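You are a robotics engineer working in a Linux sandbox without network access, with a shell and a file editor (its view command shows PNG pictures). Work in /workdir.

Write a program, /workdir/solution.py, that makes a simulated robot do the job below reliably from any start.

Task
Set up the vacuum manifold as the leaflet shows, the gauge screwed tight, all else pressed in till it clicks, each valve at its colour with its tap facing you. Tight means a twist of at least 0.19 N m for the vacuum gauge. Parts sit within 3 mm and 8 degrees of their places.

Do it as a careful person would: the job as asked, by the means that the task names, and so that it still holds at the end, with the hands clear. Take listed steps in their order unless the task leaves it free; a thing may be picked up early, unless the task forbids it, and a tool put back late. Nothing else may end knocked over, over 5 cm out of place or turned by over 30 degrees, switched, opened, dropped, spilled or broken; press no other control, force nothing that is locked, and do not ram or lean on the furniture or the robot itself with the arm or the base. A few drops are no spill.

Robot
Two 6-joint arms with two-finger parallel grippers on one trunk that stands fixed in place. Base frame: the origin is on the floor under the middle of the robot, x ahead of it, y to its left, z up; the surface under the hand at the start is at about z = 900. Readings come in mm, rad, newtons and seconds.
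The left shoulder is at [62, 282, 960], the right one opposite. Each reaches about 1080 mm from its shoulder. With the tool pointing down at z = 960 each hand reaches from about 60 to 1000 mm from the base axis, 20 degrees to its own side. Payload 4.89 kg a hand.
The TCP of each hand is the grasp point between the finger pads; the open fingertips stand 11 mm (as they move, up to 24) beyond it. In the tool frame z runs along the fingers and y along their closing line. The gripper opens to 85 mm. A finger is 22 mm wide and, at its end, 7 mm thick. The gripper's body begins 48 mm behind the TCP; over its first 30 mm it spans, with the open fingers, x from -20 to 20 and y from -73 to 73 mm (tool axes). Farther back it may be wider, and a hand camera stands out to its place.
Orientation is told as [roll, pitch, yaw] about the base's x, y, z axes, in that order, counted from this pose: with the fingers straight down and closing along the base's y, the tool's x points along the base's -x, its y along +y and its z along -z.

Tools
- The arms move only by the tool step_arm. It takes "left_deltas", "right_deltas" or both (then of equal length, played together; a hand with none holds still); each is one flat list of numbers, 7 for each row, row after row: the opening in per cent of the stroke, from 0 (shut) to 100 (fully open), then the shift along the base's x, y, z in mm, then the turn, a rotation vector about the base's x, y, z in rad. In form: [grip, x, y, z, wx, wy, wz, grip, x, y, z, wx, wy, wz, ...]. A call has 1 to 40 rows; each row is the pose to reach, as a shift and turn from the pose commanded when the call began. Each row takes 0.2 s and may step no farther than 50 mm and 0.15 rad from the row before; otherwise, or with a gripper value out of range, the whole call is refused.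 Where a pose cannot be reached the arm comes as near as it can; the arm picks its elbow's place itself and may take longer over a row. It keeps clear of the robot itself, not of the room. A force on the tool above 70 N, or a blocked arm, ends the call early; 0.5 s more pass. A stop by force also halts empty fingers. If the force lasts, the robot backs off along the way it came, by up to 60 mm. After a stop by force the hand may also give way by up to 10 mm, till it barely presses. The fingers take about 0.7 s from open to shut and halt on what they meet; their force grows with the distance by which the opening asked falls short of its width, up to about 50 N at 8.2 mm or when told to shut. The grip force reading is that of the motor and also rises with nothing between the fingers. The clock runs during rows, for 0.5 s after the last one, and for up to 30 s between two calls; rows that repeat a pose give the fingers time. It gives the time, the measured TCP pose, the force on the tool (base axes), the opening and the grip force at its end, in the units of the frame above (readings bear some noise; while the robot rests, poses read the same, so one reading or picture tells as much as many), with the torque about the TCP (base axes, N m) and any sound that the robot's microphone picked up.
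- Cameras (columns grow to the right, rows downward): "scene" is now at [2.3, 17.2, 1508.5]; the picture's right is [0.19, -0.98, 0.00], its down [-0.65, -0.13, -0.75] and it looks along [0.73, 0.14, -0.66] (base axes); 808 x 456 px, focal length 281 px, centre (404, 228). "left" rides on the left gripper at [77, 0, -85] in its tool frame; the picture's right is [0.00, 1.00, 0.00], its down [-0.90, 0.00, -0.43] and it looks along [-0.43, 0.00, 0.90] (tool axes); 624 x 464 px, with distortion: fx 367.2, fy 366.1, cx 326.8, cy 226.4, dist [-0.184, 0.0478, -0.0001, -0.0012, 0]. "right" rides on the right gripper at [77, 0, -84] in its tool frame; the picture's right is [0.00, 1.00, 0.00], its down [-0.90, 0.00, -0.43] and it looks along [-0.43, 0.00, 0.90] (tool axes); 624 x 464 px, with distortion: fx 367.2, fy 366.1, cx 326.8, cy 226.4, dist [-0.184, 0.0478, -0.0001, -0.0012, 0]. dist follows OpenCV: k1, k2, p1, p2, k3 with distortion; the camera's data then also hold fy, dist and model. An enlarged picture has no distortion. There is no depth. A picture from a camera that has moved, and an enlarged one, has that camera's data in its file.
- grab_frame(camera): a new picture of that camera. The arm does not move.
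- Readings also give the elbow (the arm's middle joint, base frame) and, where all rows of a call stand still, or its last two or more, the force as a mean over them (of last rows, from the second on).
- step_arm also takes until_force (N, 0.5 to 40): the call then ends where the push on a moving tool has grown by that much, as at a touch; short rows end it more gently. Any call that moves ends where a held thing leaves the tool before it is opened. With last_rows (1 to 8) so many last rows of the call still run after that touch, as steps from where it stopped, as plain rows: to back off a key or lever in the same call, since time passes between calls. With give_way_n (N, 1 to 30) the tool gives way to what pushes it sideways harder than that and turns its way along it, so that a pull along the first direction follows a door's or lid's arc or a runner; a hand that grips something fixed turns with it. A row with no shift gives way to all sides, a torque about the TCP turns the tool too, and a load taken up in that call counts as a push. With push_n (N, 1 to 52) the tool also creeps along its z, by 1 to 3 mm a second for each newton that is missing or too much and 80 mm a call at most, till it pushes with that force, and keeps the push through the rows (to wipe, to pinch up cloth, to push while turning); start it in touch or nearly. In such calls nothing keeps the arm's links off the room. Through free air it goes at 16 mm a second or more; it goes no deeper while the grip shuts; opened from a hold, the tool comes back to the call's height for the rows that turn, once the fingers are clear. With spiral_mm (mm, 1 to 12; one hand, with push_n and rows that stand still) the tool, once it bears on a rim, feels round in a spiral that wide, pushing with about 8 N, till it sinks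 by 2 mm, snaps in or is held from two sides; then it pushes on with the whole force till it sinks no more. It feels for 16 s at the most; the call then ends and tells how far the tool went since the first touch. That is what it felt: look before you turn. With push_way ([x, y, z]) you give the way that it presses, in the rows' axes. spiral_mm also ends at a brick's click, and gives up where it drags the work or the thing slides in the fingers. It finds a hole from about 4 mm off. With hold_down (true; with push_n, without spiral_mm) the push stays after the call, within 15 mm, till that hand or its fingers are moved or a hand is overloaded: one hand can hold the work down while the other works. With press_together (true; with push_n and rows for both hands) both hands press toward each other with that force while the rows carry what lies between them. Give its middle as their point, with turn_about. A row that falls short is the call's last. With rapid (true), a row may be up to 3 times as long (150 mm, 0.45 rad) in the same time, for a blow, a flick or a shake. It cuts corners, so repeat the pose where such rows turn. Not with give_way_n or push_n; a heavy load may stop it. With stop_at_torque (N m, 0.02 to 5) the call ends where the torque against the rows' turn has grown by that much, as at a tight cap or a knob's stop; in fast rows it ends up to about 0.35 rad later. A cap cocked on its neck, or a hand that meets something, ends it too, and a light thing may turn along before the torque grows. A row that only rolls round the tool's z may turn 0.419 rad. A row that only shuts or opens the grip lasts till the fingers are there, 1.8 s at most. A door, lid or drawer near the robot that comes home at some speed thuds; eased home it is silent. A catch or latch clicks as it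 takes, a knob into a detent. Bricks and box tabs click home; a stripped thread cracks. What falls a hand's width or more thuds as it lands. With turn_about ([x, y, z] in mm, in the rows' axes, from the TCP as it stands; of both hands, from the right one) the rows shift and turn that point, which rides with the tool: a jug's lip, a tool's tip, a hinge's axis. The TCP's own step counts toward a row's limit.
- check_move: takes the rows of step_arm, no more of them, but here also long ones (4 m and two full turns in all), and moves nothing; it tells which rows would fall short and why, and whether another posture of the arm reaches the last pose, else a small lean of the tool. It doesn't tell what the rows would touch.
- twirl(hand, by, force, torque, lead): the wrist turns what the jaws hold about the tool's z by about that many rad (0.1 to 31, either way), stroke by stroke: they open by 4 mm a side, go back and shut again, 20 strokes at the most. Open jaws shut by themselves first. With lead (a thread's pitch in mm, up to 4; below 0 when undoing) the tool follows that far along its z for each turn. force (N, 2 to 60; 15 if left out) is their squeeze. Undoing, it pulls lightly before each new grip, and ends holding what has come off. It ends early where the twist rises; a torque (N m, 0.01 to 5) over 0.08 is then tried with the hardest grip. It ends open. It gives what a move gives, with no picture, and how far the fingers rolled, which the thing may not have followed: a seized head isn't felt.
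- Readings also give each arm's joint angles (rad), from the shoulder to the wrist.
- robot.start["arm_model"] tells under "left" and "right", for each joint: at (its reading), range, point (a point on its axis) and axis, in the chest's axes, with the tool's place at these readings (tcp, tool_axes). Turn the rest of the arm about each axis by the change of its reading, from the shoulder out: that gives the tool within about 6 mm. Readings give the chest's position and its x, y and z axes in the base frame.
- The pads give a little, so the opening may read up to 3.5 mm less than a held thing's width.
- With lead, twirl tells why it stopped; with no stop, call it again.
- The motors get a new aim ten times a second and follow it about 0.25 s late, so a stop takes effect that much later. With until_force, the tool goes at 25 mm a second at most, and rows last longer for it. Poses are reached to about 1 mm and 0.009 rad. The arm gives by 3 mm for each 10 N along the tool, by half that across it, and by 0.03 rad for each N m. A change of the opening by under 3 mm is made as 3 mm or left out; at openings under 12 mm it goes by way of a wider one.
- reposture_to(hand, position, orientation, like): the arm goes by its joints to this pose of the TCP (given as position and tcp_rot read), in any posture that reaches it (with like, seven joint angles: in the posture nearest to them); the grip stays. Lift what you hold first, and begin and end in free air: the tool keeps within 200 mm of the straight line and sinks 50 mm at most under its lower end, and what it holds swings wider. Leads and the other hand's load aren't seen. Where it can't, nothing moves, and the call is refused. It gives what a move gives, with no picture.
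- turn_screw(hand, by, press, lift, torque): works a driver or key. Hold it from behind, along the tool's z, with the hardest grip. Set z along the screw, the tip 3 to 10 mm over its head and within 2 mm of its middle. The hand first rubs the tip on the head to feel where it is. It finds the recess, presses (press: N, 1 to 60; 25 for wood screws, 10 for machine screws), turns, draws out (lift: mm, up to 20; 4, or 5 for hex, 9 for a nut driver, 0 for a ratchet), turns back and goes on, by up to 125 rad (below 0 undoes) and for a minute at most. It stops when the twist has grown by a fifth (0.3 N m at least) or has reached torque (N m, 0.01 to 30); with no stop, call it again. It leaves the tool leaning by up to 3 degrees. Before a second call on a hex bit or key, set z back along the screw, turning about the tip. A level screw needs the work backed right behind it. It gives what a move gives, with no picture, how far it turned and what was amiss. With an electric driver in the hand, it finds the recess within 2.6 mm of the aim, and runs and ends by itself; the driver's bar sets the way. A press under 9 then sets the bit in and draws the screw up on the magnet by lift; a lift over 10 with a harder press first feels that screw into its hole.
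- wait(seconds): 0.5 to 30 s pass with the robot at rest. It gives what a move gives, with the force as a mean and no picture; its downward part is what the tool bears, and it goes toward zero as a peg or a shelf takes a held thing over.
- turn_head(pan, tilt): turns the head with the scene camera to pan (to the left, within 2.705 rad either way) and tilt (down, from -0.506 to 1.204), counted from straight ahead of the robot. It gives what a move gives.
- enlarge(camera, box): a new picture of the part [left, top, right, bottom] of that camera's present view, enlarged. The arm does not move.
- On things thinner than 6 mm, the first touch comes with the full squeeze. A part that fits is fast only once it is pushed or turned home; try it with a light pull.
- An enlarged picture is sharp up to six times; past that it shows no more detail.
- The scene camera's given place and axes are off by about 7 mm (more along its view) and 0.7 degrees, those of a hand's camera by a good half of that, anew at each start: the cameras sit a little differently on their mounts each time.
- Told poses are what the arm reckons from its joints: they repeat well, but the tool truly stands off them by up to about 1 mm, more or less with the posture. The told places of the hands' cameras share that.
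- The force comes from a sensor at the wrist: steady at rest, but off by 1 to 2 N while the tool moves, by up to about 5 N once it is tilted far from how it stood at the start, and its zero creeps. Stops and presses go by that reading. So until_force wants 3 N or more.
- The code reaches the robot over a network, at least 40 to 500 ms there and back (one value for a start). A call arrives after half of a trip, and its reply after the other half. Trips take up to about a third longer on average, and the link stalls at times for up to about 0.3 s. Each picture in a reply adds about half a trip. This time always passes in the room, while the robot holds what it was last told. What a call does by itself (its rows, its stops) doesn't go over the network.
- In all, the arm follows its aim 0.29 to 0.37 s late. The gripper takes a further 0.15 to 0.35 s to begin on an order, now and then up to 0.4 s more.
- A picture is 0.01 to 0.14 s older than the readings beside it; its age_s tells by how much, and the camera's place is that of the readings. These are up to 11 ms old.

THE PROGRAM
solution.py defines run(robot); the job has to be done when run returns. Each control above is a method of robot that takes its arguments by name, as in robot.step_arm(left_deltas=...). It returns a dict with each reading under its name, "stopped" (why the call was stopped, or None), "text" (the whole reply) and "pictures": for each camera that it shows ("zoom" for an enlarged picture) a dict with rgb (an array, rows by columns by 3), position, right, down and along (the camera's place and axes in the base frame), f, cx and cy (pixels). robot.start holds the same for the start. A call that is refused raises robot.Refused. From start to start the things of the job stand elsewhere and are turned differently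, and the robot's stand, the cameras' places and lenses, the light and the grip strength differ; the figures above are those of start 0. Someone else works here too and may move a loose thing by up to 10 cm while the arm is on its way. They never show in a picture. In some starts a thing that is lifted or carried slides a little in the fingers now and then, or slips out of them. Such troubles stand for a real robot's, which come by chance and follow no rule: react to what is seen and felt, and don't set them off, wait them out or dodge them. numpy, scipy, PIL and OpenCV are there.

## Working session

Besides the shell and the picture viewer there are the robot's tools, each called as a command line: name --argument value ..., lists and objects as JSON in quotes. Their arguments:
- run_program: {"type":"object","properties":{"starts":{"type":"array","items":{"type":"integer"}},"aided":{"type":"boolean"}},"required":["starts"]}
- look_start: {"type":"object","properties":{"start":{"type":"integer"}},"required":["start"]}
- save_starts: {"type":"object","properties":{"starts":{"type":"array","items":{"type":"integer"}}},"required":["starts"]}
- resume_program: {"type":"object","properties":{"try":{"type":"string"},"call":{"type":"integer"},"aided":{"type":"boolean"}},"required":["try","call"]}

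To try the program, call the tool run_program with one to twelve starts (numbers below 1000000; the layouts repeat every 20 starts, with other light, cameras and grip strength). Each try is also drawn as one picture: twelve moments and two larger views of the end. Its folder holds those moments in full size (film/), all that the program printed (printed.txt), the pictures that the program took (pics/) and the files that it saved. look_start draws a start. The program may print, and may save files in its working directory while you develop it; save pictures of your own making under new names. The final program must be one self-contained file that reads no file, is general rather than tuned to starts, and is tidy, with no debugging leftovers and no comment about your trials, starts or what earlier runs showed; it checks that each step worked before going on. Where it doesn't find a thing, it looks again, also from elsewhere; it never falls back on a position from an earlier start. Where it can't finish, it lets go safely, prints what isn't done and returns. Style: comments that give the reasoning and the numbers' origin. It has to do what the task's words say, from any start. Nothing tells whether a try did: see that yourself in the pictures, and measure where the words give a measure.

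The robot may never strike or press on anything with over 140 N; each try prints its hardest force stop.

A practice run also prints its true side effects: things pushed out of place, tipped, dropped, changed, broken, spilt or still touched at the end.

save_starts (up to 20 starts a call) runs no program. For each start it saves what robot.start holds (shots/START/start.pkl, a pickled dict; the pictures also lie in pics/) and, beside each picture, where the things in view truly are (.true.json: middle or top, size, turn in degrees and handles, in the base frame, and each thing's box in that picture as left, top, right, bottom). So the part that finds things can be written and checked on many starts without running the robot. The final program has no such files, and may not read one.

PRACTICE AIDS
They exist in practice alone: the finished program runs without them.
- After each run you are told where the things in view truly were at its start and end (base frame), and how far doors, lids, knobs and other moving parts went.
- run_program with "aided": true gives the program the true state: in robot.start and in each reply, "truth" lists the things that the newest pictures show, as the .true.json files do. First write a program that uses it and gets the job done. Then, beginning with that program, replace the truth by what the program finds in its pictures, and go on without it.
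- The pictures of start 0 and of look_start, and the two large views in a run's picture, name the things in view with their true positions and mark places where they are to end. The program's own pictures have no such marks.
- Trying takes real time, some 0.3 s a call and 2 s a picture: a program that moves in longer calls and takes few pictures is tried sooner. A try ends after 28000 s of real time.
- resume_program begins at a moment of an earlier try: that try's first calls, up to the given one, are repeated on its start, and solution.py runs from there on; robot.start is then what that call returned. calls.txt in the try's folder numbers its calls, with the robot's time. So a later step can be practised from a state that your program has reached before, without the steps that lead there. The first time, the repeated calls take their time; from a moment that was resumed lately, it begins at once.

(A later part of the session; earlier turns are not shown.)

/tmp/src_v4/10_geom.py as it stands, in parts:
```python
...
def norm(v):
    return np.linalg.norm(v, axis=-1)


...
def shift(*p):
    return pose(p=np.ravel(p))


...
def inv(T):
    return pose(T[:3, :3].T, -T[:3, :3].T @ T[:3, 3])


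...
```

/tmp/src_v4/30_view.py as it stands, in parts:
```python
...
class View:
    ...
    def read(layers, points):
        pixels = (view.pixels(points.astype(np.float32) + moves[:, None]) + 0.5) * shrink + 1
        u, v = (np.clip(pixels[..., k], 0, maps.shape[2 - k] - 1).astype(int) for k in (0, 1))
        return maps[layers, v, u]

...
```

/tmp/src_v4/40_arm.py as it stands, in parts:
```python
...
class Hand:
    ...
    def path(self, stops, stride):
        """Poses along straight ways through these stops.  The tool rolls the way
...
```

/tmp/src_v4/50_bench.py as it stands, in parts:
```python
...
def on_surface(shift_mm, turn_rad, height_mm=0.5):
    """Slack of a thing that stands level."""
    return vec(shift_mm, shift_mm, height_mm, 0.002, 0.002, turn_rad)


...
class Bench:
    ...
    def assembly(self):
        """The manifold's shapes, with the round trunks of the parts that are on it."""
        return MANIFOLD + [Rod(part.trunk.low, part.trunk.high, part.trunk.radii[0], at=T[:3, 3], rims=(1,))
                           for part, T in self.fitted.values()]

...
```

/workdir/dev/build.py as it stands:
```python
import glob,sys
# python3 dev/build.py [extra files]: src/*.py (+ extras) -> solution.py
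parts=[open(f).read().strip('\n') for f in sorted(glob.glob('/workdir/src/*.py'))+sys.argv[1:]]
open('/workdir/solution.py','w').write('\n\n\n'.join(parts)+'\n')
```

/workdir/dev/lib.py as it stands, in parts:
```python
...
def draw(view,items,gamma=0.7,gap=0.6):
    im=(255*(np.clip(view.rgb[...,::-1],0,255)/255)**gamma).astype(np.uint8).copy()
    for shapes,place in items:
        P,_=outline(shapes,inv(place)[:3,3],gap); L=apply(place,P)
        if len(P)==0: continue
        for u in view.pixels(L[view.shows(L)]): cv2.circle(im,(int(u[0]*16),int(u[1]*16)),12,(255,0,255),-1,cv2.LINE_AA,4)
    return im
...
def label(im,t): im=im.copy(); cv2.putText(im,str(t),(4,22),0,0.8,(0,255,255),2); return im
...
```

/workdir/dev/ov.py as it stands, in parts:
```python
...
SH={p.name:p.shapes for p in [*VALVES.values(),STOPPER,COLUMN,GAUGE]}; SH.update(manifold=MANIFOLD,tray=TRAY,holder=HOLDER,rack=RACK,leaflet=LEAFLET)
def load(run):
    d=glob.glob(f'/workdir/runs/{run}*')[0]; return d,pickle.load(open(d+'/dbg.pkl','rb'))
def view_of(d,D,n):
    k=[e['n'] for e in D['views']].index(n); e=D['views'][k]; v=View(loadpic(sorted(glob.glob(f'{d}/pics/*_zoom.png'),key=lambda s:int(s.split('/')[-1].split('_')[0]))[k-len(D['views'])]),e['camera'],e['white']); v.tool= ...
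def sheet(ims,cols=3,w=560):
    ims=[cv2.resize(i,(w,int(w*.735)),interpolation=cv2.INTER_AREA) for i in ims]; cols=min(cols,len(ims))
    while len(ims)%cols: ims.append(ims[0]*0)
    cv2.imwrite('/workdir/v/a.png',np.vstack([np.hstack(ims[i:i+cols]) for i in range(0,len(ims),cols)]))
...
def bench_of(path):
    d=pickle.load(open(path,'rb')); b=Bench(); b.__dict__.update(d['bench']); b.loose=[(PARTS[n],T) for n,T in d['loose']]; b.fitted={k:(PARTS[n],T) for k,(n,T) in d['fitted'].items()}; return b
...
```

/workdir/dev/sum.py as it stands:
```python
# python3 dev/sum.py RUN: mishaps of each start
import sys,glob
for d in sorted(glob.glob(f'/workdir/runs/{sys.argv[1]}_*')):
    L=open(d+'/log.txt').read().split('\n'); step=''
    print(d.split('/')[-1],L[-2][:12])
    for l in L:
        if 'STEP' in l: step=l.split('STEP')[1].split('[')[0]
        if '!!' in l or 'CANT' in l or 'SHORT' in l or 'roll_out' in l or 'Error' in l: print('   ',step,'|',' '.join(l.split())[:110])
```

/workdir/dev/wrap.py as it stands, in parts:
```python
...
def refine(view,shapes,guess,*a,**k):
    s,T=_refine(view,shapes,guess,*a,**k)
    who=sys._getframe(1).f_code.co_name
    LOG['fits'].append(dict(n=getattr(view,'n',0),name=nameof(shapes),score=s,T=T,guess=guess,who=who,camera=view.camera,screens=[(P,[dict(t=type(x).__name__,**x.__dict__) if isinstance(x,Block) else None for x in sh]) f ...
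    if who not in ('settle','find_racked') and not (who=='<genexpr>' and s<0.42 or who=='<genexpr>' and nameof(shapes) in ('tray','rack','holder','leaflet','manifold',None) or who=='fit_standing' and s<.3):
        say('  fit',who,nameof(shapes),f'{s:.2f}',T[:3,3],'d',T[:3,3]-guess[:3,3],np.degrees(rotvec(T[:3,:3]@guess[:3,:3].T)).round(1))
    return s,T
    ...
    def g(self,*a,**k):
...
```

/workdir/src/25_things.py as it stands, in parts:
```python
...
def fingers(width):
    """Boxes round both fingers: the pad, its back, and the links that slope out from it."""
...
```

```bash
cd /workdir && cat dev/x14.py; echo ------; cat dev/x10.py
```

```text
# recovery test in a job without columns: my own fingers open while lifting or carrying a stopper or valve
ARM=[None]; _c2=Link.call
def c2(self,name,**k):
    if ARM[0] and name=='step_arm':
        part,where,frac,side=ARM[0]
        for h in (JOB[0].left,JOB[0].right):
            r=k.get(h.side+'_deltas')
            if r and h.part is part and side in (None,h.side) and (r[-4]>50 and norm(vec(*r[-6:-4]))<1 if where=='lift' else norm(vec(*r[-6:-4]))>90):
                n=len(r)//7; i0=max(int(n*frac)-2,0) if where=='carry' else 3
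                for i in range(i0,n): r[7*i]=min(100,100*(h.width+14)/STROKE)
                del r[7*(i0+4):]
                ARM[0]=None; _c2(self,name,**k); rep=_c2(self,'wait',seconds=1.0); rep['stopped']='INJECTED'; say('INJECT',part.name,where,h.side,h.tool[:3,3]); return rep
    return _c2(self,name,**k)
Link.call=c2
def main(robot):
    j=Job(robot); rng=np.random.default_rng(int(robot.start['pictures']['left']['rgb'].sum())%1000)
    persist('look',j.get_ready)
    for name,part,seat in steps():
        ARM[0]=None
        if rng.uniform()<(.8 if part is GAUGE else .6): ARM[0]=part,rng.choice(['lift','carry','carry','carry']),rng.uniform(.2,.95),None if part in RACKED_AT else [None,'right','right','left'][rng.integers(4)]
        try: persist(name,j.do_step,name,part,seat)
        except Trouble as t:
            say('!! Not done',name)
            j.clear_hands()
    j.clear_hands()
------
# drop loop: my own fingers let go of the gauge / a column between rack and seat; then fetch it again
def main(robot):
    j=Job(robot); b=j.bench; rng=np.random.default_rng(int(robot.start['pictures']['left']['rgb'].sum())%1000)
    persist('look',j.get_ready)
    for part,seat,times in ((COLUMN,up(shift(PORTS[3]),32),3),(GAUGE,shift(BOSS),3)):
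        hand=j.fetch(part,seat); origin=hand.aim@hand.grasp; rest=[T for T in b.places(part) if b.in_rack(part,T)]
        def seek(p):
            mine=lambda:[T for T in b.places(p) if all(norm(p.middle(T)-p.middle(R))>12 for R in rest)]
            for yaws in ((0.0,),(-1.4,1.4)):
                if not mine(): j.hunt(p,len(b.places(p))+1,OUTLOOKS,yaws)
            if not mine(): raise Trouble('not found')
            return mine()
        j.seek=seek
        for k in range(times):
            t=0 if k==0 else rng.uniform(0,1); goal=b.manifold@seat
            p=origin[:3,3]*(1-t)+t*(goal[:3,3]+30*Z)+rng.normal(0,3 if k==0 else 6,3)*(1,1,0); p[2]=max(p[2],origin[2,3]-8 if k==0 else b.floor+110)
            here=hand.aim@hand.grasp
            j.go(hand,shift(p-here[:3,3])@hand.aim); hand.grip(hand.width+14); j.link.call('wait',seconds=1.5)
            v=hand.look(); t0=j.link.readings['time_s']; n0=N[0]
            tr=[(x['centre'],x['tilt']) for x in j.link.readings.get('truth') or [] if part.name in x['name'] and 'holder' not in x['name'] and all(norm(part.middle(R)-x['centre'])>12 for R in rest)]
            for attempt in (1,2,3):
                try:
                    dump(j,f's{N[0]}.pkl'); j.recover(part,seat,attempt%2); hand=next((h for h in (j.left,j.right) if h.part),None) or j.fetch(part,seat); j.line_up(hand,seat); break
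                except Trouble as e: say('retry',e)
            else: attempt=0
            say('!! DROP',part.name,k,tr,'ok' if attempt else 'FAILED',attempt,round(j.link.readings['time_s']-t0),'s')
            if not attempt: break
        del j.seek; j.clear_hands()
```

```bash
cd /workdir && sed -e 's/if rng.uniform()<(.8 if part is GAUGE else .6):/if part in RACKED_AT:/' -e "s/rng.choice(\['lift','carry','carry','carry'\]),rng.uniform(.2,.95)/rng.choice(['lift','carry','carry','carry']),rng.uniform(.1,.95)/" -e '1s/.*/# whole job; my own fingers open once while lifting or carrying the gauge and each column\nATTEMPTS=4/' dev/x14.py > dev/x17.py && python3 dev/build.py dev/wrap.py dev/x17.py
```

```text
(no output)
```

run_program --starts '[0,15,6,3]' --aided true

```text
start 0: the program ran to its end; ended at 2681 s after 1104 calls; force stops 0; side effects: none; picture: runs/042_start0/film.png
truly, at the start (base frame, mm): vacuum gauge middle [657.0, -248.0, 950.0], turned -90.0 degrees; luer stopper middle [635.0, 515.0, 911.0], turned 25.0 degrees; luer stopper middle [709.0, 73.0, 911.0], turned -106.0 degrees; red luer valve middle [661.0, 306.0, 912.0], turned -45.0 degrees; yellow luer valve middle [617.0, 465.0, 931.0], turned -90.0 degrees; green luer valve middle [687.0, 465.0, 931.0], turned -90.0 degrees; blue luer valve middle [557.0, 349.0, 912.0], turned 72.0 degrees; binding column middle [622.0, -140.0, 942.0], turned -90.0 degrees; binding column middle [622.0, -190.0, 942.0], turned -90.0 degrees; binding column middle [692.0, -140.0, 942.0], turned -90.0 degrees; binding column middle [692.0, -190.0, 942.0], turned -90.0 degrees; vacuum manifold middle [607.0, 108.0, 934.0], turned -90.0 degrees; valve holder middle [657.0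, 410.0, 912.0], turned -90.0 degrees; manifold tray middle [657.0, 110.0, 906.0], turned -90.0 degrees
truly, at the end (base frame, mm): vacuum gauge middle [611.0, -4.0, 977.0], turned -37.0 degrees; luer stopper middle [611.0, 45.0, 969.0], turned -15.0 degrees; luer stopper middle [612.0, 165.0, 969.0], turned -105.0 degrees; red luer valve middle [607.0, 245.0, 975.0], turned -89.0 degrees; yellow luer valve middle [607.0, 205.0, 975.0], turned -89.0 degrees; green luer valve middle [607.0, 125.0, 976.0], turned -88.0 degrees; blue luer valve middle [607.0, 85.0, 976.0], turned -88.0 degrees; binding column middle [612.0, 205.0, 1022.0], turned -30.0 degrees; binding column middle [612.0, 125.0, 1022.0], turned 131.0 degrees; binding column middle [612.0, 245.0, 1022.0], turned -91.0 degrees; binding column middle [431.0, 67.0, 909.0], turned 176.0 degrees; valve holder middle [657.0, 410.0, 912.0], turned -90.0 degrees
truly, parts that move: rear unit fourth drawer slides from 0 (shut) to 300 (open) mm: 0 at the start, 0 to 0 on the way, 0 at the end; film box flap turns from 0 (shut) to 120 (open) degrees: 16 at the start, 16 to 16 on the way, 16 at the end
538 1200.1   !! the right arm was stopped: INJECTED
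645 1439.7   !! the left arm was stopped: INJECTED
770 1747.9    !! the column isn't where it was
902 2137.9    !! the left arm was stopped: INJECTED
942 2217.4    !! the column isn't where it was
1092 2651.1   !! the manifold isn't where it was
1092 2651.1 !! Not done the column on valve 5
cpu 763

start 15: the program ran to its end; ended at 1634 s after 894 calls; force stops 0; side effects: none; picture: runs/042_start15/film.png
truly, at the start (base frame, mm): vacuum gauge middle [807.0, -248.0, 950.0], turned -90.0 degrees; luer stopper middle [902.0, 378.0, 911.0], turned 97.0 degrees; luer stopper middle [839.0, 148.0, 911.0], turned -30.0 degrees; red luer valve middle [903.0, 426.0, 912.0], turned -108.0 degrees; yellow luer valve middle [706.0, 461.0, 912.0], turned -146.0 degrees; green luer valve middle [891.0, 475.0, 912.0], turned -155.0 degrees; blue luer valve middle [730.0, 383.0, 912.0], turned -80.0 degrees; binding column middle [772.0, -140.0, 942.0], turned -90.0 degrees; binding column middle [772.0, -190.0, 942.0], turned -90.0 degrees; binding column middle [842.0, -140.0, 942.0], turned -90.0 degrees; binding column middle [842.0, -190.0, 942.0], turned -90.0 degrees; vacuum manifold middle [757.0, 108.0, 934.0], turned -90.0 degrees; valve holder middle [807.0, 410.0, 912.0], turned -90.0 degrees
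truly, at the end (base frame, mm): vacuum gauge middle [760.0, -4.0, 977.0], turned 8.0 degrees; luer stopper middle [761.0, 45.0, 969.0], turned -96.0 degrees; luer stopper middle [761.0, 165.0, 969.0], turned -76.0 degrees; red luer valve middle [757.0, 245.0, 975.0], turned -90.0 degrees; yellow luer valve middle [757.0, 205.0, 975.0], turned -89.0 degrees; green luer valve middle [756.0, 125.0, 975.0], turned -90.0 degrees; blue luer valve middle [756.0, 85.0, 976.0], turned -87.0 degrees; binding column middle [581.0, -1.0, 909.0], turned -35.0 degrees; binding column middle [761.0, 125.0, 1022.0], turned -106.0 degrees; binding column middle [761.0, 205.0, 1022.0], turned -53.0 degrees; binding column middle [761.0, 245.0, 1022.0], turned -98.0 degrees
truly, parts that move: rear unit fourth drawer slides from 0 (shut) to 300 (open) mm: 0 at the start, 0 to 0 on the way, 0 at the end; film box flap turns from 0 (shut) to 120 (open) degrees: 16 at the start, 16 to 16 on the way, 16 at the end
631 1211.8   !! the right arm was stopped: INJECTED
690 1300.3   !! the right arm was stopped: INJECTED
750 1390.4   !! the right arm was stopped: INJECTED
807 1483.0   !! the manifold isn't where it was
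860 1573.1   !! the manifold isn't where it was
882 1605.9   !! the manifold isn't where it was
882 1605.9 !! Not done the column on valve 5
cpu 202

start 6: the program ran to its end; ended at 1652 s after 880 calls; force stops 0; side effects: none; picture: runs/042_start6/film.png
truly, at the start (base frame, mm): vacuum gauge middle [707.0, -298.0, 950.0], turned -90.0 degrees; luer stopper middle [580.0, 365.0, 911.0], turned -143.0 degrees; luer stopper middle [831.0, 326.0, 911.0], turned -14.0 degrees; red luer valve middle [778.0, 387.0, 912.0], turned 175.0 degrees; yellow luer valve middle [632.0, 466.0, 916.0], turned -64.0 degrees; green luer valve middle [758.0, 452.0, 912.0], turned 112.0 degrees; blue luer valve middle [624.0, 299.0, 912.0], turned 148.0 degrees; binding column middle [672.0, -190.0, 942.0], turned -90.0 degrees; binding column middle [672.0, -240.0, 942.0], turned -90.0 degrees; binding column middle [742.0, -190.0, 942.0], turned -90.0 degrees; binding column middle [742.0, -240.0, 942.0], turned -90.0 degrees; vacuum manifold middle [657.0, 58.0, 934.0], turned -90.0 degrees; column holder middle [707.0, -240.0, 921.0], turned -90.0 degrees
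truly, at the end (base frame, mm): vacuum gauge middle [661.0, -54.0, 977.0], turned 155.0 degrees; luer stopper middle [661.0, -5.0, 969.0], turned -106.0 degrees; luer stopper middle [661.0, 115.0, 969.0], turned -108.0 degrees; red luer valve middle [656.0, 195.0, 976.0], turned -88.0 degrees; yellow luer valve middle [656.0, 155.0, 975.0], turned -90.0 degrees; green luer valve middle [656.0, 75.0, 976.0], turned -88.0 degrees; blue luer valve middle [656.0, 35.0, 976.0], turned -88.0 degrees; binding column middle [661.0, 195.0, 1022.0], turned -102.0 degrees; binding column middle [661.0, 75.0, 1022.0], turned -98.0 degrees; binding column middle [661.0, 155.0, 1022.0], turned -62.0 degrees; binding column middle [691.0, -204.0, 947.0], turned 38.0 degrees; valve holder middle [707.0, 360.0, 912.0], turned -90.0 degrees
truly, parts that move: rear unit fourth drawer slides from 0 (shut) to 300 (open) mm: 0 at the start, 0 to 0 on the way, 0 at the end; film box flap turns from 0 (shut) to 120 (open) degrees: 16 at the start, 16 to 16 on the way, 16 at the end
595 1167.7   !! the right arm was stopped: INJECTED
701 1356.1   !! the right arm was stopped: INJECTED
758 1444.4   !! the right arm was stopped: INJECTED
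832 1578.3    !! the fingers didn't shut on the column as they should
854 1609.6    !! there is no clear way for the right arm
878 1643.4    !! the column isn't where it was
878 1643.4 !! Not done the column on valve 5
cpu 304

start 3: the program ran to its end; ended at 1537 s after 762 calls; force stops 0; side effects: none; picture: runs/042_start3/film.png
truly, at the start (base frame, mm): vacuum gauge middle [757.0, -198.0, 950.0], turned -90.0 degrees; luer stopper middle [877.0, 452.0, 911.0], turned -121.0 degrees; luer stopper middle [823.0, 442.0, 911.0], turned -8.0 degrees; red luer valve middle [851.0, 358.0, 912.0], turned -59.0 degrees; yellow luer valve middle [718.0, 515.0, 931.0], turned -90.0 degrees; green luer valve middle [842.0, 518.0, 912.0], turned 132.0 degrees; blue luer valve middle [690.0, 452.0, 917.0], turned -144.0 degrees; binding column middle [722.0, -90.0, 942.0], turned -90.0 degrees; binding column middle [722.0, -140.0, 942.0], turned -90.0 degrees; binding column middle [792.0, -90.0, 942.0], turned -90.0 degrees; binding column middle [792.0, -140.0, 942.0], turned -90.0 degrees; vacuum manifold middle [707.0, 158.0, 934.0], turned -90.0 degrees; valve holder middle [757.0, 460.0, 912.0], turned -90.0 degrees; manifold tray middle [757.0, 160.0, 906.0], turned -90.0 degrees
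truly, at the end (base frame, mm): vacuum gauge middle [709.0, 46.0, 977.0], turned 8.0 degrees; luer stopper middle [711.0, 215.0, 969.0], turned -94.0 degrees; luer stopper middle [710.0, 95.0, 969.0], turned -101.0 degrees; red luer valve middle [708.0, 295.0, 975.0], turned -90.0 degrees; yellow luer valve middle [707.0, 255.0, 975.0], turned -90.0 degrees; green luer valve middle [706.0, 175.0, 976.0], turned -91.0 degrees; blue luer valve middle [706.0, 135.0, 976.0], turned -91.0 degrees; binding column middle [712.0, 295.0, 1022.0], turned -46.0 degrees; binding column middle [710.0, 134.0, 1022.0], turned -35.0 degrees; binding column middle [712.0, 255.0, 1022.0], turned -15.0 degrees; binding column middle [711.0, 174.0, 1022.0], turned 39.0 degrees
truly, parts that move: rear unit fourth drawer slides from 0 (shut) to 300 (open) mm: 0 at the start, 0 to 0 on the way, 0 at the end; film box flap turns from 0 (shut) to 120 (open) degrees: 16 at the start, 16 to 16 on the way, 16 at the end
 60  123.2   !! the right arm was stopped: INJECTED
485 1056.3   !! the right arm was stopped: INJECTED
545 1155.7   !! the right arm was stopped: INJECTED
612 1274.3   !! the right arm was stopped: INJECTED
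692 1417.4   !! the right arm was stopped: INJECTED
cpu 222
```

```bash
cd /workdir; python3 dev/sum.py 042; echo; grep -v "spot\|<genexpr>\|fit_standing" runs/042_start15/log.txt | sed -n '/STEP the column on valve 5 0/,$p' | sed 's/  */ /g' | cut -c1-150 | grep -v "None 0.0s\|seek\|find_\|locate" | head -90
```

```text
042_start0 1102 2674.4 
     the gauge 0  | 61 140.8 !! the right arm was stopped: INJECTED
     the column on valve 1 0  | 471 1066.1 !! the right arm was stopped: INJECTED
     the column on valve 2 0  | 538 1200.1 !! the right arm was stopped: INJECTED
     the column on valve 4 0  | 645 1439.7 !! the left arm was stopped: INJECTED
     the column on valve 5 0  | 770 1747.9 !! the column isn't where it was
     the column on valve 5 1  | 902 2137.9 !! the left arm was stopped: INJECTED
     the column on valve 5 2  | 942 2217.4 !! the column isn't where it was
     the column on valve 5 3  | 1092 2651.1 !! the manifold isn't where it was
     the column on valve 5 3  | 1092 2651.1 !! Not done the column on valve 5
042_start15 892 1628.0  
     the gauge 0  | 61 101.9 !! the right arm was stopped: INJECTED
     the gauge 1  | 107 190.1 CANT right [794.81 -63.89 990.7 ] [578. 3.15 992.85] [ 0.66 -0.66 -0.36] right hand would fall short
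     the gauge 1  | 108 190.1 CANT right [794.81 -63.89 990.7 ] [578. 3.15 992.85] [ 0.66 -0.66 -0.36] right hand would fall short
     the gauge 1  | 109 190.1 CANT right [794.81 -63.89 990.7 ] [578. 3.15 992.85] [ 0.66 -0.66 -0.36] right hand would fall short
     the gauge 1  | 110 190.1 CANT right [794.81 -63.89 990.7 ] [578. 3.15 992.85] [ 0.66 -0.66 -0.36] right hand would fall short
     the gauge 1  | 111 190.1 CANT right [794.81 -63.89 990.7 ] [578. 3.15 992.85] [ 0.66 -0.66 -0.36] right hand would fall short
     the gauge 1  | 111 190.1 !! there is no clear way for the right arm
     the column on valve 1 0  | 572 1121.4 !! the right arm was stopped: INJECTED
     the column on valve 2 0  | 631 1211.8 !! the right arm was stopped: INJECTED
     the column on valve 4 0  | 690 1300.3 !! the right arm was stopped: INJECTED
     the column on valve 5 0  | 750 1390.4 !! the right arm was stopped: INJECTED
     the column on valve 5 1  | 807 1483.0 !! the manifold isn't where it was
     the column on valve 5 2  | 860 1573.1 !! the manifold isn't where it was
     the column on valve 5 3  | 882 1605.9 !! the manifold isn't where it was
     the column on valve 5 3  | 882 1605.9 !! Not done the column on valve 5
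042_start3 760 1531.8  
     the gauge 0  | 60 123.2 !! the right arm was stopped: INJECTED
     the column on valve 1 0  | 485 1056.3 !! the right arm was stopped: INJECTED
     the column on valve 2 0  | 545 1155.7 !! the right arm was stopped: INJECTED
     the column on valve 4 0  | 612 1274.3 !! the right arm was stopped: INJECTED
     the column on valve 5 0  | 692 1417.4 !! the right arm was stopped: INJECTED
042_start6 878 1643.4 !
     the gauge 0  | 61 111.7 !! the right arm was stopped: INJECTED
     the column on valve 1 0  | 535 1077.6 !! the right arm was stopped: INJECTED
     the column on valve 2 0  | 595 1167.7 !! the right arm was stopped: INJECTED
     the column on valve 4 0  | 701 1356.1 !! the right arm was stopped: INJECTED
     the column on valve 5 0  | 758 1444.4 !! the right arm was stopped: INJECTED
     the column on valve 5 1  | 832 1578.3 !! the fingers didn't shut on the column as they should
     the column on valve 5 2  | 854 1609.6 !! there is no clear way for the right arm
     the column on valve 5 3  | 878 1643.4 !! the column isn't where it was
     the column on valve 5 3  | 878 1643.4 !! Not done the column on valve 5

739 1372.0 STEP the column on valve 5 0 ['col[ 771 -141 943]t9']
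739 1372.0 fit_part column 
739 1372.0 fetch column 
739 1372.0 take_top column 
739 1372.0 grasp right c0.00 w18.4 lean18 yaw14 [ 764.75 -145.83 979.02] 0.0s
739 1372.0 take right column 
739 1372.0 grasp right c0.00 w18.4 lean18 yaw14 [ 764.75 -145.83 979.02] 0.0s
742 1375.9 grasp right c0.00 w18.4 lean18 yaw13 [ 764.77 -145.16 979.35] 0.0s
746 1384.1 shut right 18.5 46.3 [0.6 0.1 2.3]
747 1386.4 line_up right 
749 1388.8 . step_arm right ['heard: thud'] [761.4, 7.2, 1104.4] [0.0, 0.6, 1.3]
750 1390.4 INJECT column carry right [ 761.5 7.2 1104.5]
750 1390.4 !! the right arm was stopped: INJECTED
With the column on valve 5: the right arm was stopped: INJECTED.
750 1390.4 STEP the column on valve 5 1 []
750 1390.4 recover column 
751 1392.1 shut right 0.0 34.5 [0.1 0.2 1.1]
762 1410.5 fit check_manifold manifold 0.55 [762.44 144.64 963.55] d [ 1.29 -1.45 1.22] [-0. -0.2 0.2]
782 1431.5 fit_part column 
782 1431.5 fetch column 
782 1431.5 grasp right c0.10 w18.4 lean0 yaw-58 [743.32 -86.67 932.61] 0.0s
782 1431.5 take right column 
782 1431.5 grasp right c0.10 w18.4 lean0 yaw-58 [743.32 -86.67 932.61] 0.0s
786 1447.8 grasp right c0.00 w18.4 lean0 yaw-58 [742.4 -86.6 932.66] 0.0s
790 1455.8 shut right 18.9 46.2 [0.3 0.4 0.8]
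791 1458.1 hand_over
794 1461.2 fit refit column 0.59 [ 677.13 2.9 1051.86] d [ 0.02 -0.13 0.42] [-0. 0. -0.]
794 1461.2 fit refit column 0.59 [ 677.13 2.9 1051.86] d [ 0.01 0.43 -1.27] [-0. 0. -0.]
794 1461.2 fit refit column 0.40 [ 676.89 1.65 1059.78] d [-0.27 0.04 0.63] [-0.1 0.4 -0.6]
794 1461.2 load w18.9 [-13.73 -0.03 19.07] axis [1. 0. 0.01] tap [ 0. -1. 0.02]
799 1472.8 shut left 18.9 46.0 [ 0.6 -1.1 0.9]
801 1476.2 line_up left 
806 1483.0 fit refit column 0.68 [ 761.54 85.82 1014.88] d [-0.24 0.89 0.18] [ 0.1 -0.2 -0. ]
806 1483.0 fit refit column 0.68 [ 761.54 85.82 1014.88] d [-0.23 0.09 0.17] [ 0.1 -0.2 -0. ]
806 1483.0 fit refit column 0.45 [ 761.34 89.91 1010.06] d [-0.45 0.53 1.36] [-0.3 -0.1 -0. ]
806 1483.0 load w18.9 [ 0.99 0.2 62.72] axis [ 0. -0. -1.] tap [ 0.02 -1. 0. ]
807 1483.0 fit check_manifold manifold 0.41 [761.87 144.92 964.33] d [-0.56 0.27 0.78] [ 0.1 0.3 -0.3]
807 1483.0 !! the manifold isn't where it was
With the column on valve 5: the manifold isn't where it was.
807 1483.0 STEP the column on valve 5 2 []
807 1483.0 recover column 
808 1484.7 shut left 18.9 46.3 [-0.3 0.6 -0.5]
824 1507.3 lay_down left
833 1526.2 fit_part column 
833 1526.2 fetch column 
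833 1526.2 grasp right c0.66 w18.4 lean0 yaw-89 [582.3 -5.89 928.56] 0.0s
833 1526.2 take right column 
833 1526.2 grasp right c0.66 w18.4 lean0 yaw-89 [582.3 -5.89 928.56] 0.0s
839 1537.3 grasp right c0.50 w18.4 lean0 yaw-89 [582.94 -5.73 928.59] 0.0s
843 1546.2 shut right 18.9 45.6 [0.1 0.5 1.2]
844 1548.5 hand_over
847 1551.2 fit refit column 0.57 [ 676.46 2.12 1051.47] d [-0.8 -0.22 0.09] [-0.1 0.2 -0.2]
847 1551.2 fit refit column 0.57 [ 676.46 2.12 1051.47] d [-0.8 -0.22 0.09] [-0.1 0.2 -0.2]
847 1551.2 fit refit column 0.35 [ 676.26 1.04 1054.52] d [-1.02 -0.5 1.56] [-0.5 0.8 -1.4]
847 1551.2 load w18.9 [-13.99 -0.08 18.52] axis [1. 0. 0.] tap [ 0. -1. -0.04]
852 1562.8 shut left 18.9 46.1 [-0.4 -0.8 0.6]
854 1566.2 line_up left 
859 1573.1 fit refit column 0.68 [ 761.17 85.77 1013.57] d [-0.49 1.49 0.15] [ 0.2 -0.3 0. ]
859 1573.1 fit refit column 0.68 [ 761.17 85.78 1013.59] d [-0.57 -0.91 -1.43] [ 0.1 -0.3 0. ]
859 1573.1 fit refit column 0.43 [ 761.42 89.36 1007.54] d [-0.5 0.03 -0.56] [ 0.1 -0.4 -0. ]
859 1573.1 load w18.9 [ 1.17 0.27 61.81] axis [-0.01 -0.01 -1. ] tap [-0.04 -1. 0.01]
860 1573.1 fit check_manifold manifold 0.33 [761.87 144.74 963.74] d [-0.8 0.08 0.59] [ 0.2 0.2 -0.3]
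860 1573.1 !! the manifold isn't where it was
With the column on valve 5: the manifold isn't where it was.
860 1573.1 STEP the column on valve 5 3 []
860 1573.1 recover column 
861 1574.7 shut left 18.9 45.8 [-0.2 1. -0.7]
877 1597.8 fit_part column 
877 1597.8 line_up left 
881 1605.9 fit refit column 0.76 [ 761.79 84.18 1017.82] d [-0.16 0.07 0.33] [-0.1 0. -0. ]
881 1605.9 fit refit column 0.76 [ 761.79 84.18 1017.82] d [-0.16 0.07 0.33] [-0.1 0. -0. ]
881 1605.9 fit refit column 0.49 [ 769.91 79.01 1013.26] d [-0.4 0.22 -1.25] [ 0.6 1.1 -0. ]
881 1605.9 load w18.9 [ 1.18 0.24 61.76] axis [-0.01 -0. -1. ] tap [-0.04 -1. 0. ]
882 1605.9 fit check_manifold manifold 0.41 [760.97 145.15 967.32] d [-0.9 0.9 1.2] [-0.2 -0.1 0.4]
882 1605.9 !! the manifold isn't where it was
With the column on valve 5: the manifold isn't where it was.
882 1605.9 !! Not done the column on valve 5
883 1607.6 shut left 18.9 45.7 [ 0.6 0.9 -0.8]
883 1607.6 lay_down left
```

```bash
cd /workdir && python3 dev/ov.py 042_start15 807 860 882 762 042_start0 1092 041_start88 $(grep "check_manifold" runs/041_start88/log.txt | tail -2 | head -1 | awk '{print $1}'); for d in runs/041_start* runs/039_start*; do grep "fit check_manifold" $d/log.txt | awk '{print $6}' | tail -8 | tr '\n' ' '; echo; done; grep check_manifold runs/042_start0/log.txt | tail -4
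```

```text
0.76 0.68 0.68 0.65 0.68 0.65 0.71 0.66 
0.81 0.68 0.74 0.63 0.69 0.64 0.68 0.65 
0.80 0.70 0.73 0.60 0.62 0.63 0.68 0.66 
0.79 0.59 0.44 0.52 0.59 0.58 0.58 0.53 
0.71 0.62 0.61 0.57 0.62 0.57 0.63 0.59 
0.70 0.62 0.70 0.61 0.69 0.64 0.70 0.66 
0.60 0.57 0.45 0.50 0.57 0.55 0.58 0.53 
0.86 0.72 0.79 0.62 0.63 0.62 0.70 0.67 
0.68 0.61 0.42 0.47 0.52 0.55 0.61 0.61 
0.78 0.61 0.67 0.64 0.69 0.65 0.71 0.66 
0.74 0.66 0.66 0.60 0.65 0.62 0.69 0.63 
0.80 0.72 0.67 0.64 0.70 0.66 0.69 0.66 
0.68 0.60 0.68 0.59 0.65 0.61 0.68 0.63 
0.78 0.69 0.72 0.68 0.69 0.67 0.72 0.69 
0.79 0.67 0.65 0.62 0.58 0.59 0.64 0.62 
0.66 0.64 0.43 0.49 0.53 0.57 0.61 0.58 
0.68 0.62 0.69 0.62 0.66 0.65 0.70 0.66 
0.74 0.55 0.64 0.59 0.61 0.61 0.65 0.61 
0.68 0.63 0.49 0.51 0.64 0.60 0.61 0.55 
0.73 0.63 0.71 0.58 0.70 0.65 0.70 0.66 
779 1771.4    fit check_manifold manifold 0.65 [611.85 144.43 963.83] d [-0.79 -0.73  1.35] [-0.2  0.3  0.2]
920 2169.5    fit check_manifold manifold 0.65 [611.67 144.91 963.72] d [-1.05 -2.54  3.16] [-0.1  0.2 -0.3]
953 2246.8    fit check_manifold manifold 0.64 [611.71 144.68 963.92] d [-0.71  0.06  1.37] [-0.3  0.2  0.1]
1092 2651.1     fit check_manifold manifold 0.40 [611.81 144.76 964.37] d [0.1  0.08 0.45] [-0.1  0.3 -0.3]
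```

View /workdir/v/a.png

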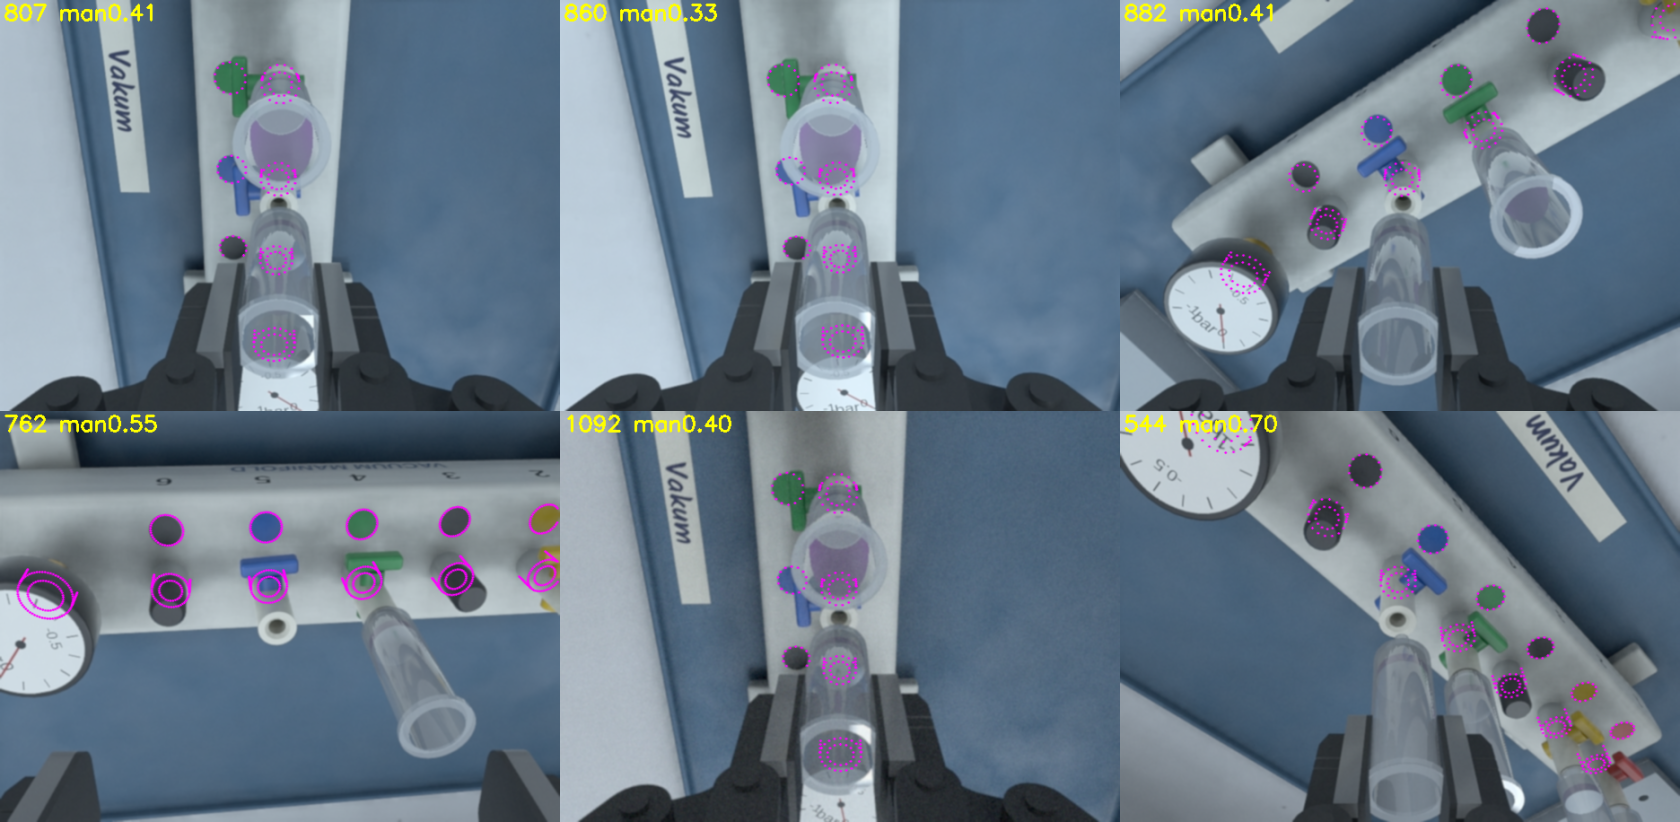

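```bash
cd /workdir && cat > dev/t_man.py <<'E'
# scores of check_manifold for true and displaced guesses
__name__='x'
exec(open('/workdir/dev/ov.py').read()); rng=np.random.default_rng(0)
ims=[]; true=[]; false=[]
for run in sys.argv[1:]:
    d,D=load(run); states=sorted(int(os.path.basename(p)[1:-4]) for p in glob.glob(d+'/s*.pkl'))
    for f in [f for f in D['fits'] if f['who']=='check_manifold'][::1]:
        if rng.uniform()>.35 and f['score']>.5: continue
        b=bench_of(f"{d}/s{max(s for s in states if s<=f['n'])}.pkl"); v=view_of(d,D,f['n'])
        base=[(v.tool,fingers(max(v.e['width']-1.2,0)))]
        L=[g for g in D['fits'] if g['n']==f['n']-1 and g['who'] in('refit','check_load')]
        if L: g=max(L,key=lambda g:g['score']); base.append((g['T'],SH[g['name']]))
        def go(G):
            v.screens=base+[(G@T,p.shapes) for p,T in b.fitted.values()]
            return refine(v,b.assembly(),G,on_surface(2,.003,.7),2.5,gap=.7)
        s,T=go(f['guess']); true.append(s)
        if s<.47: ims.append(label(draw(v,[(b.assembly(),inv(v.camera)@T)],gap=1),f"{run[4:]} {s:.2f}"))
        for k in range(5):
            a=rng.uniform(0,6.3); r=[5,8,15,40,rng.uniform(20,100)][k]
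            if k==3: a=rng.choice([1,-1])*math.pi/2
            s2,T2=go(shift(r*math.cos(a),r*math.sin(a),0)@f['guess'])
            if norm((T2-T)[:3,3])>3: false.append((s2,s,r))
print(np.percentile(true,[0,5,25,50,100])); F=np.array(false); print(len(F),np.percentile(F[:,0],[50,90,99,100])); print(F[np.argsort(-F[:,0])[:12]].round(2).tolist())
sheet(ims[:6])
E
OMP_NUM_THREADS=1 timeout 560 python3 dev/t_man.py 041_start84 041_start87 041_start89 041_start93 042_start15 039_start76
```

```text
[0.33 0.41 0.52 0.66 0.89]
189 [0.03 0.14 0.2  0.24]
[[0.24, 0.89, 40.0], [0.21, 0.75, 40.0], [0.2, 0.67, 40.0], [0.2, 0.79, 40.0], [0.19, 0.73, 40.0], [0.19, 0.75, 40.0], [0.18, 0.74, 40.0], [0.17, 0.61, 40.0], [0.16, 0.77, 40.0], [0.16, 0.64, 5.0], [0.15, 0.86, 5.0], [0.15, 0.67, 40.0]]
```

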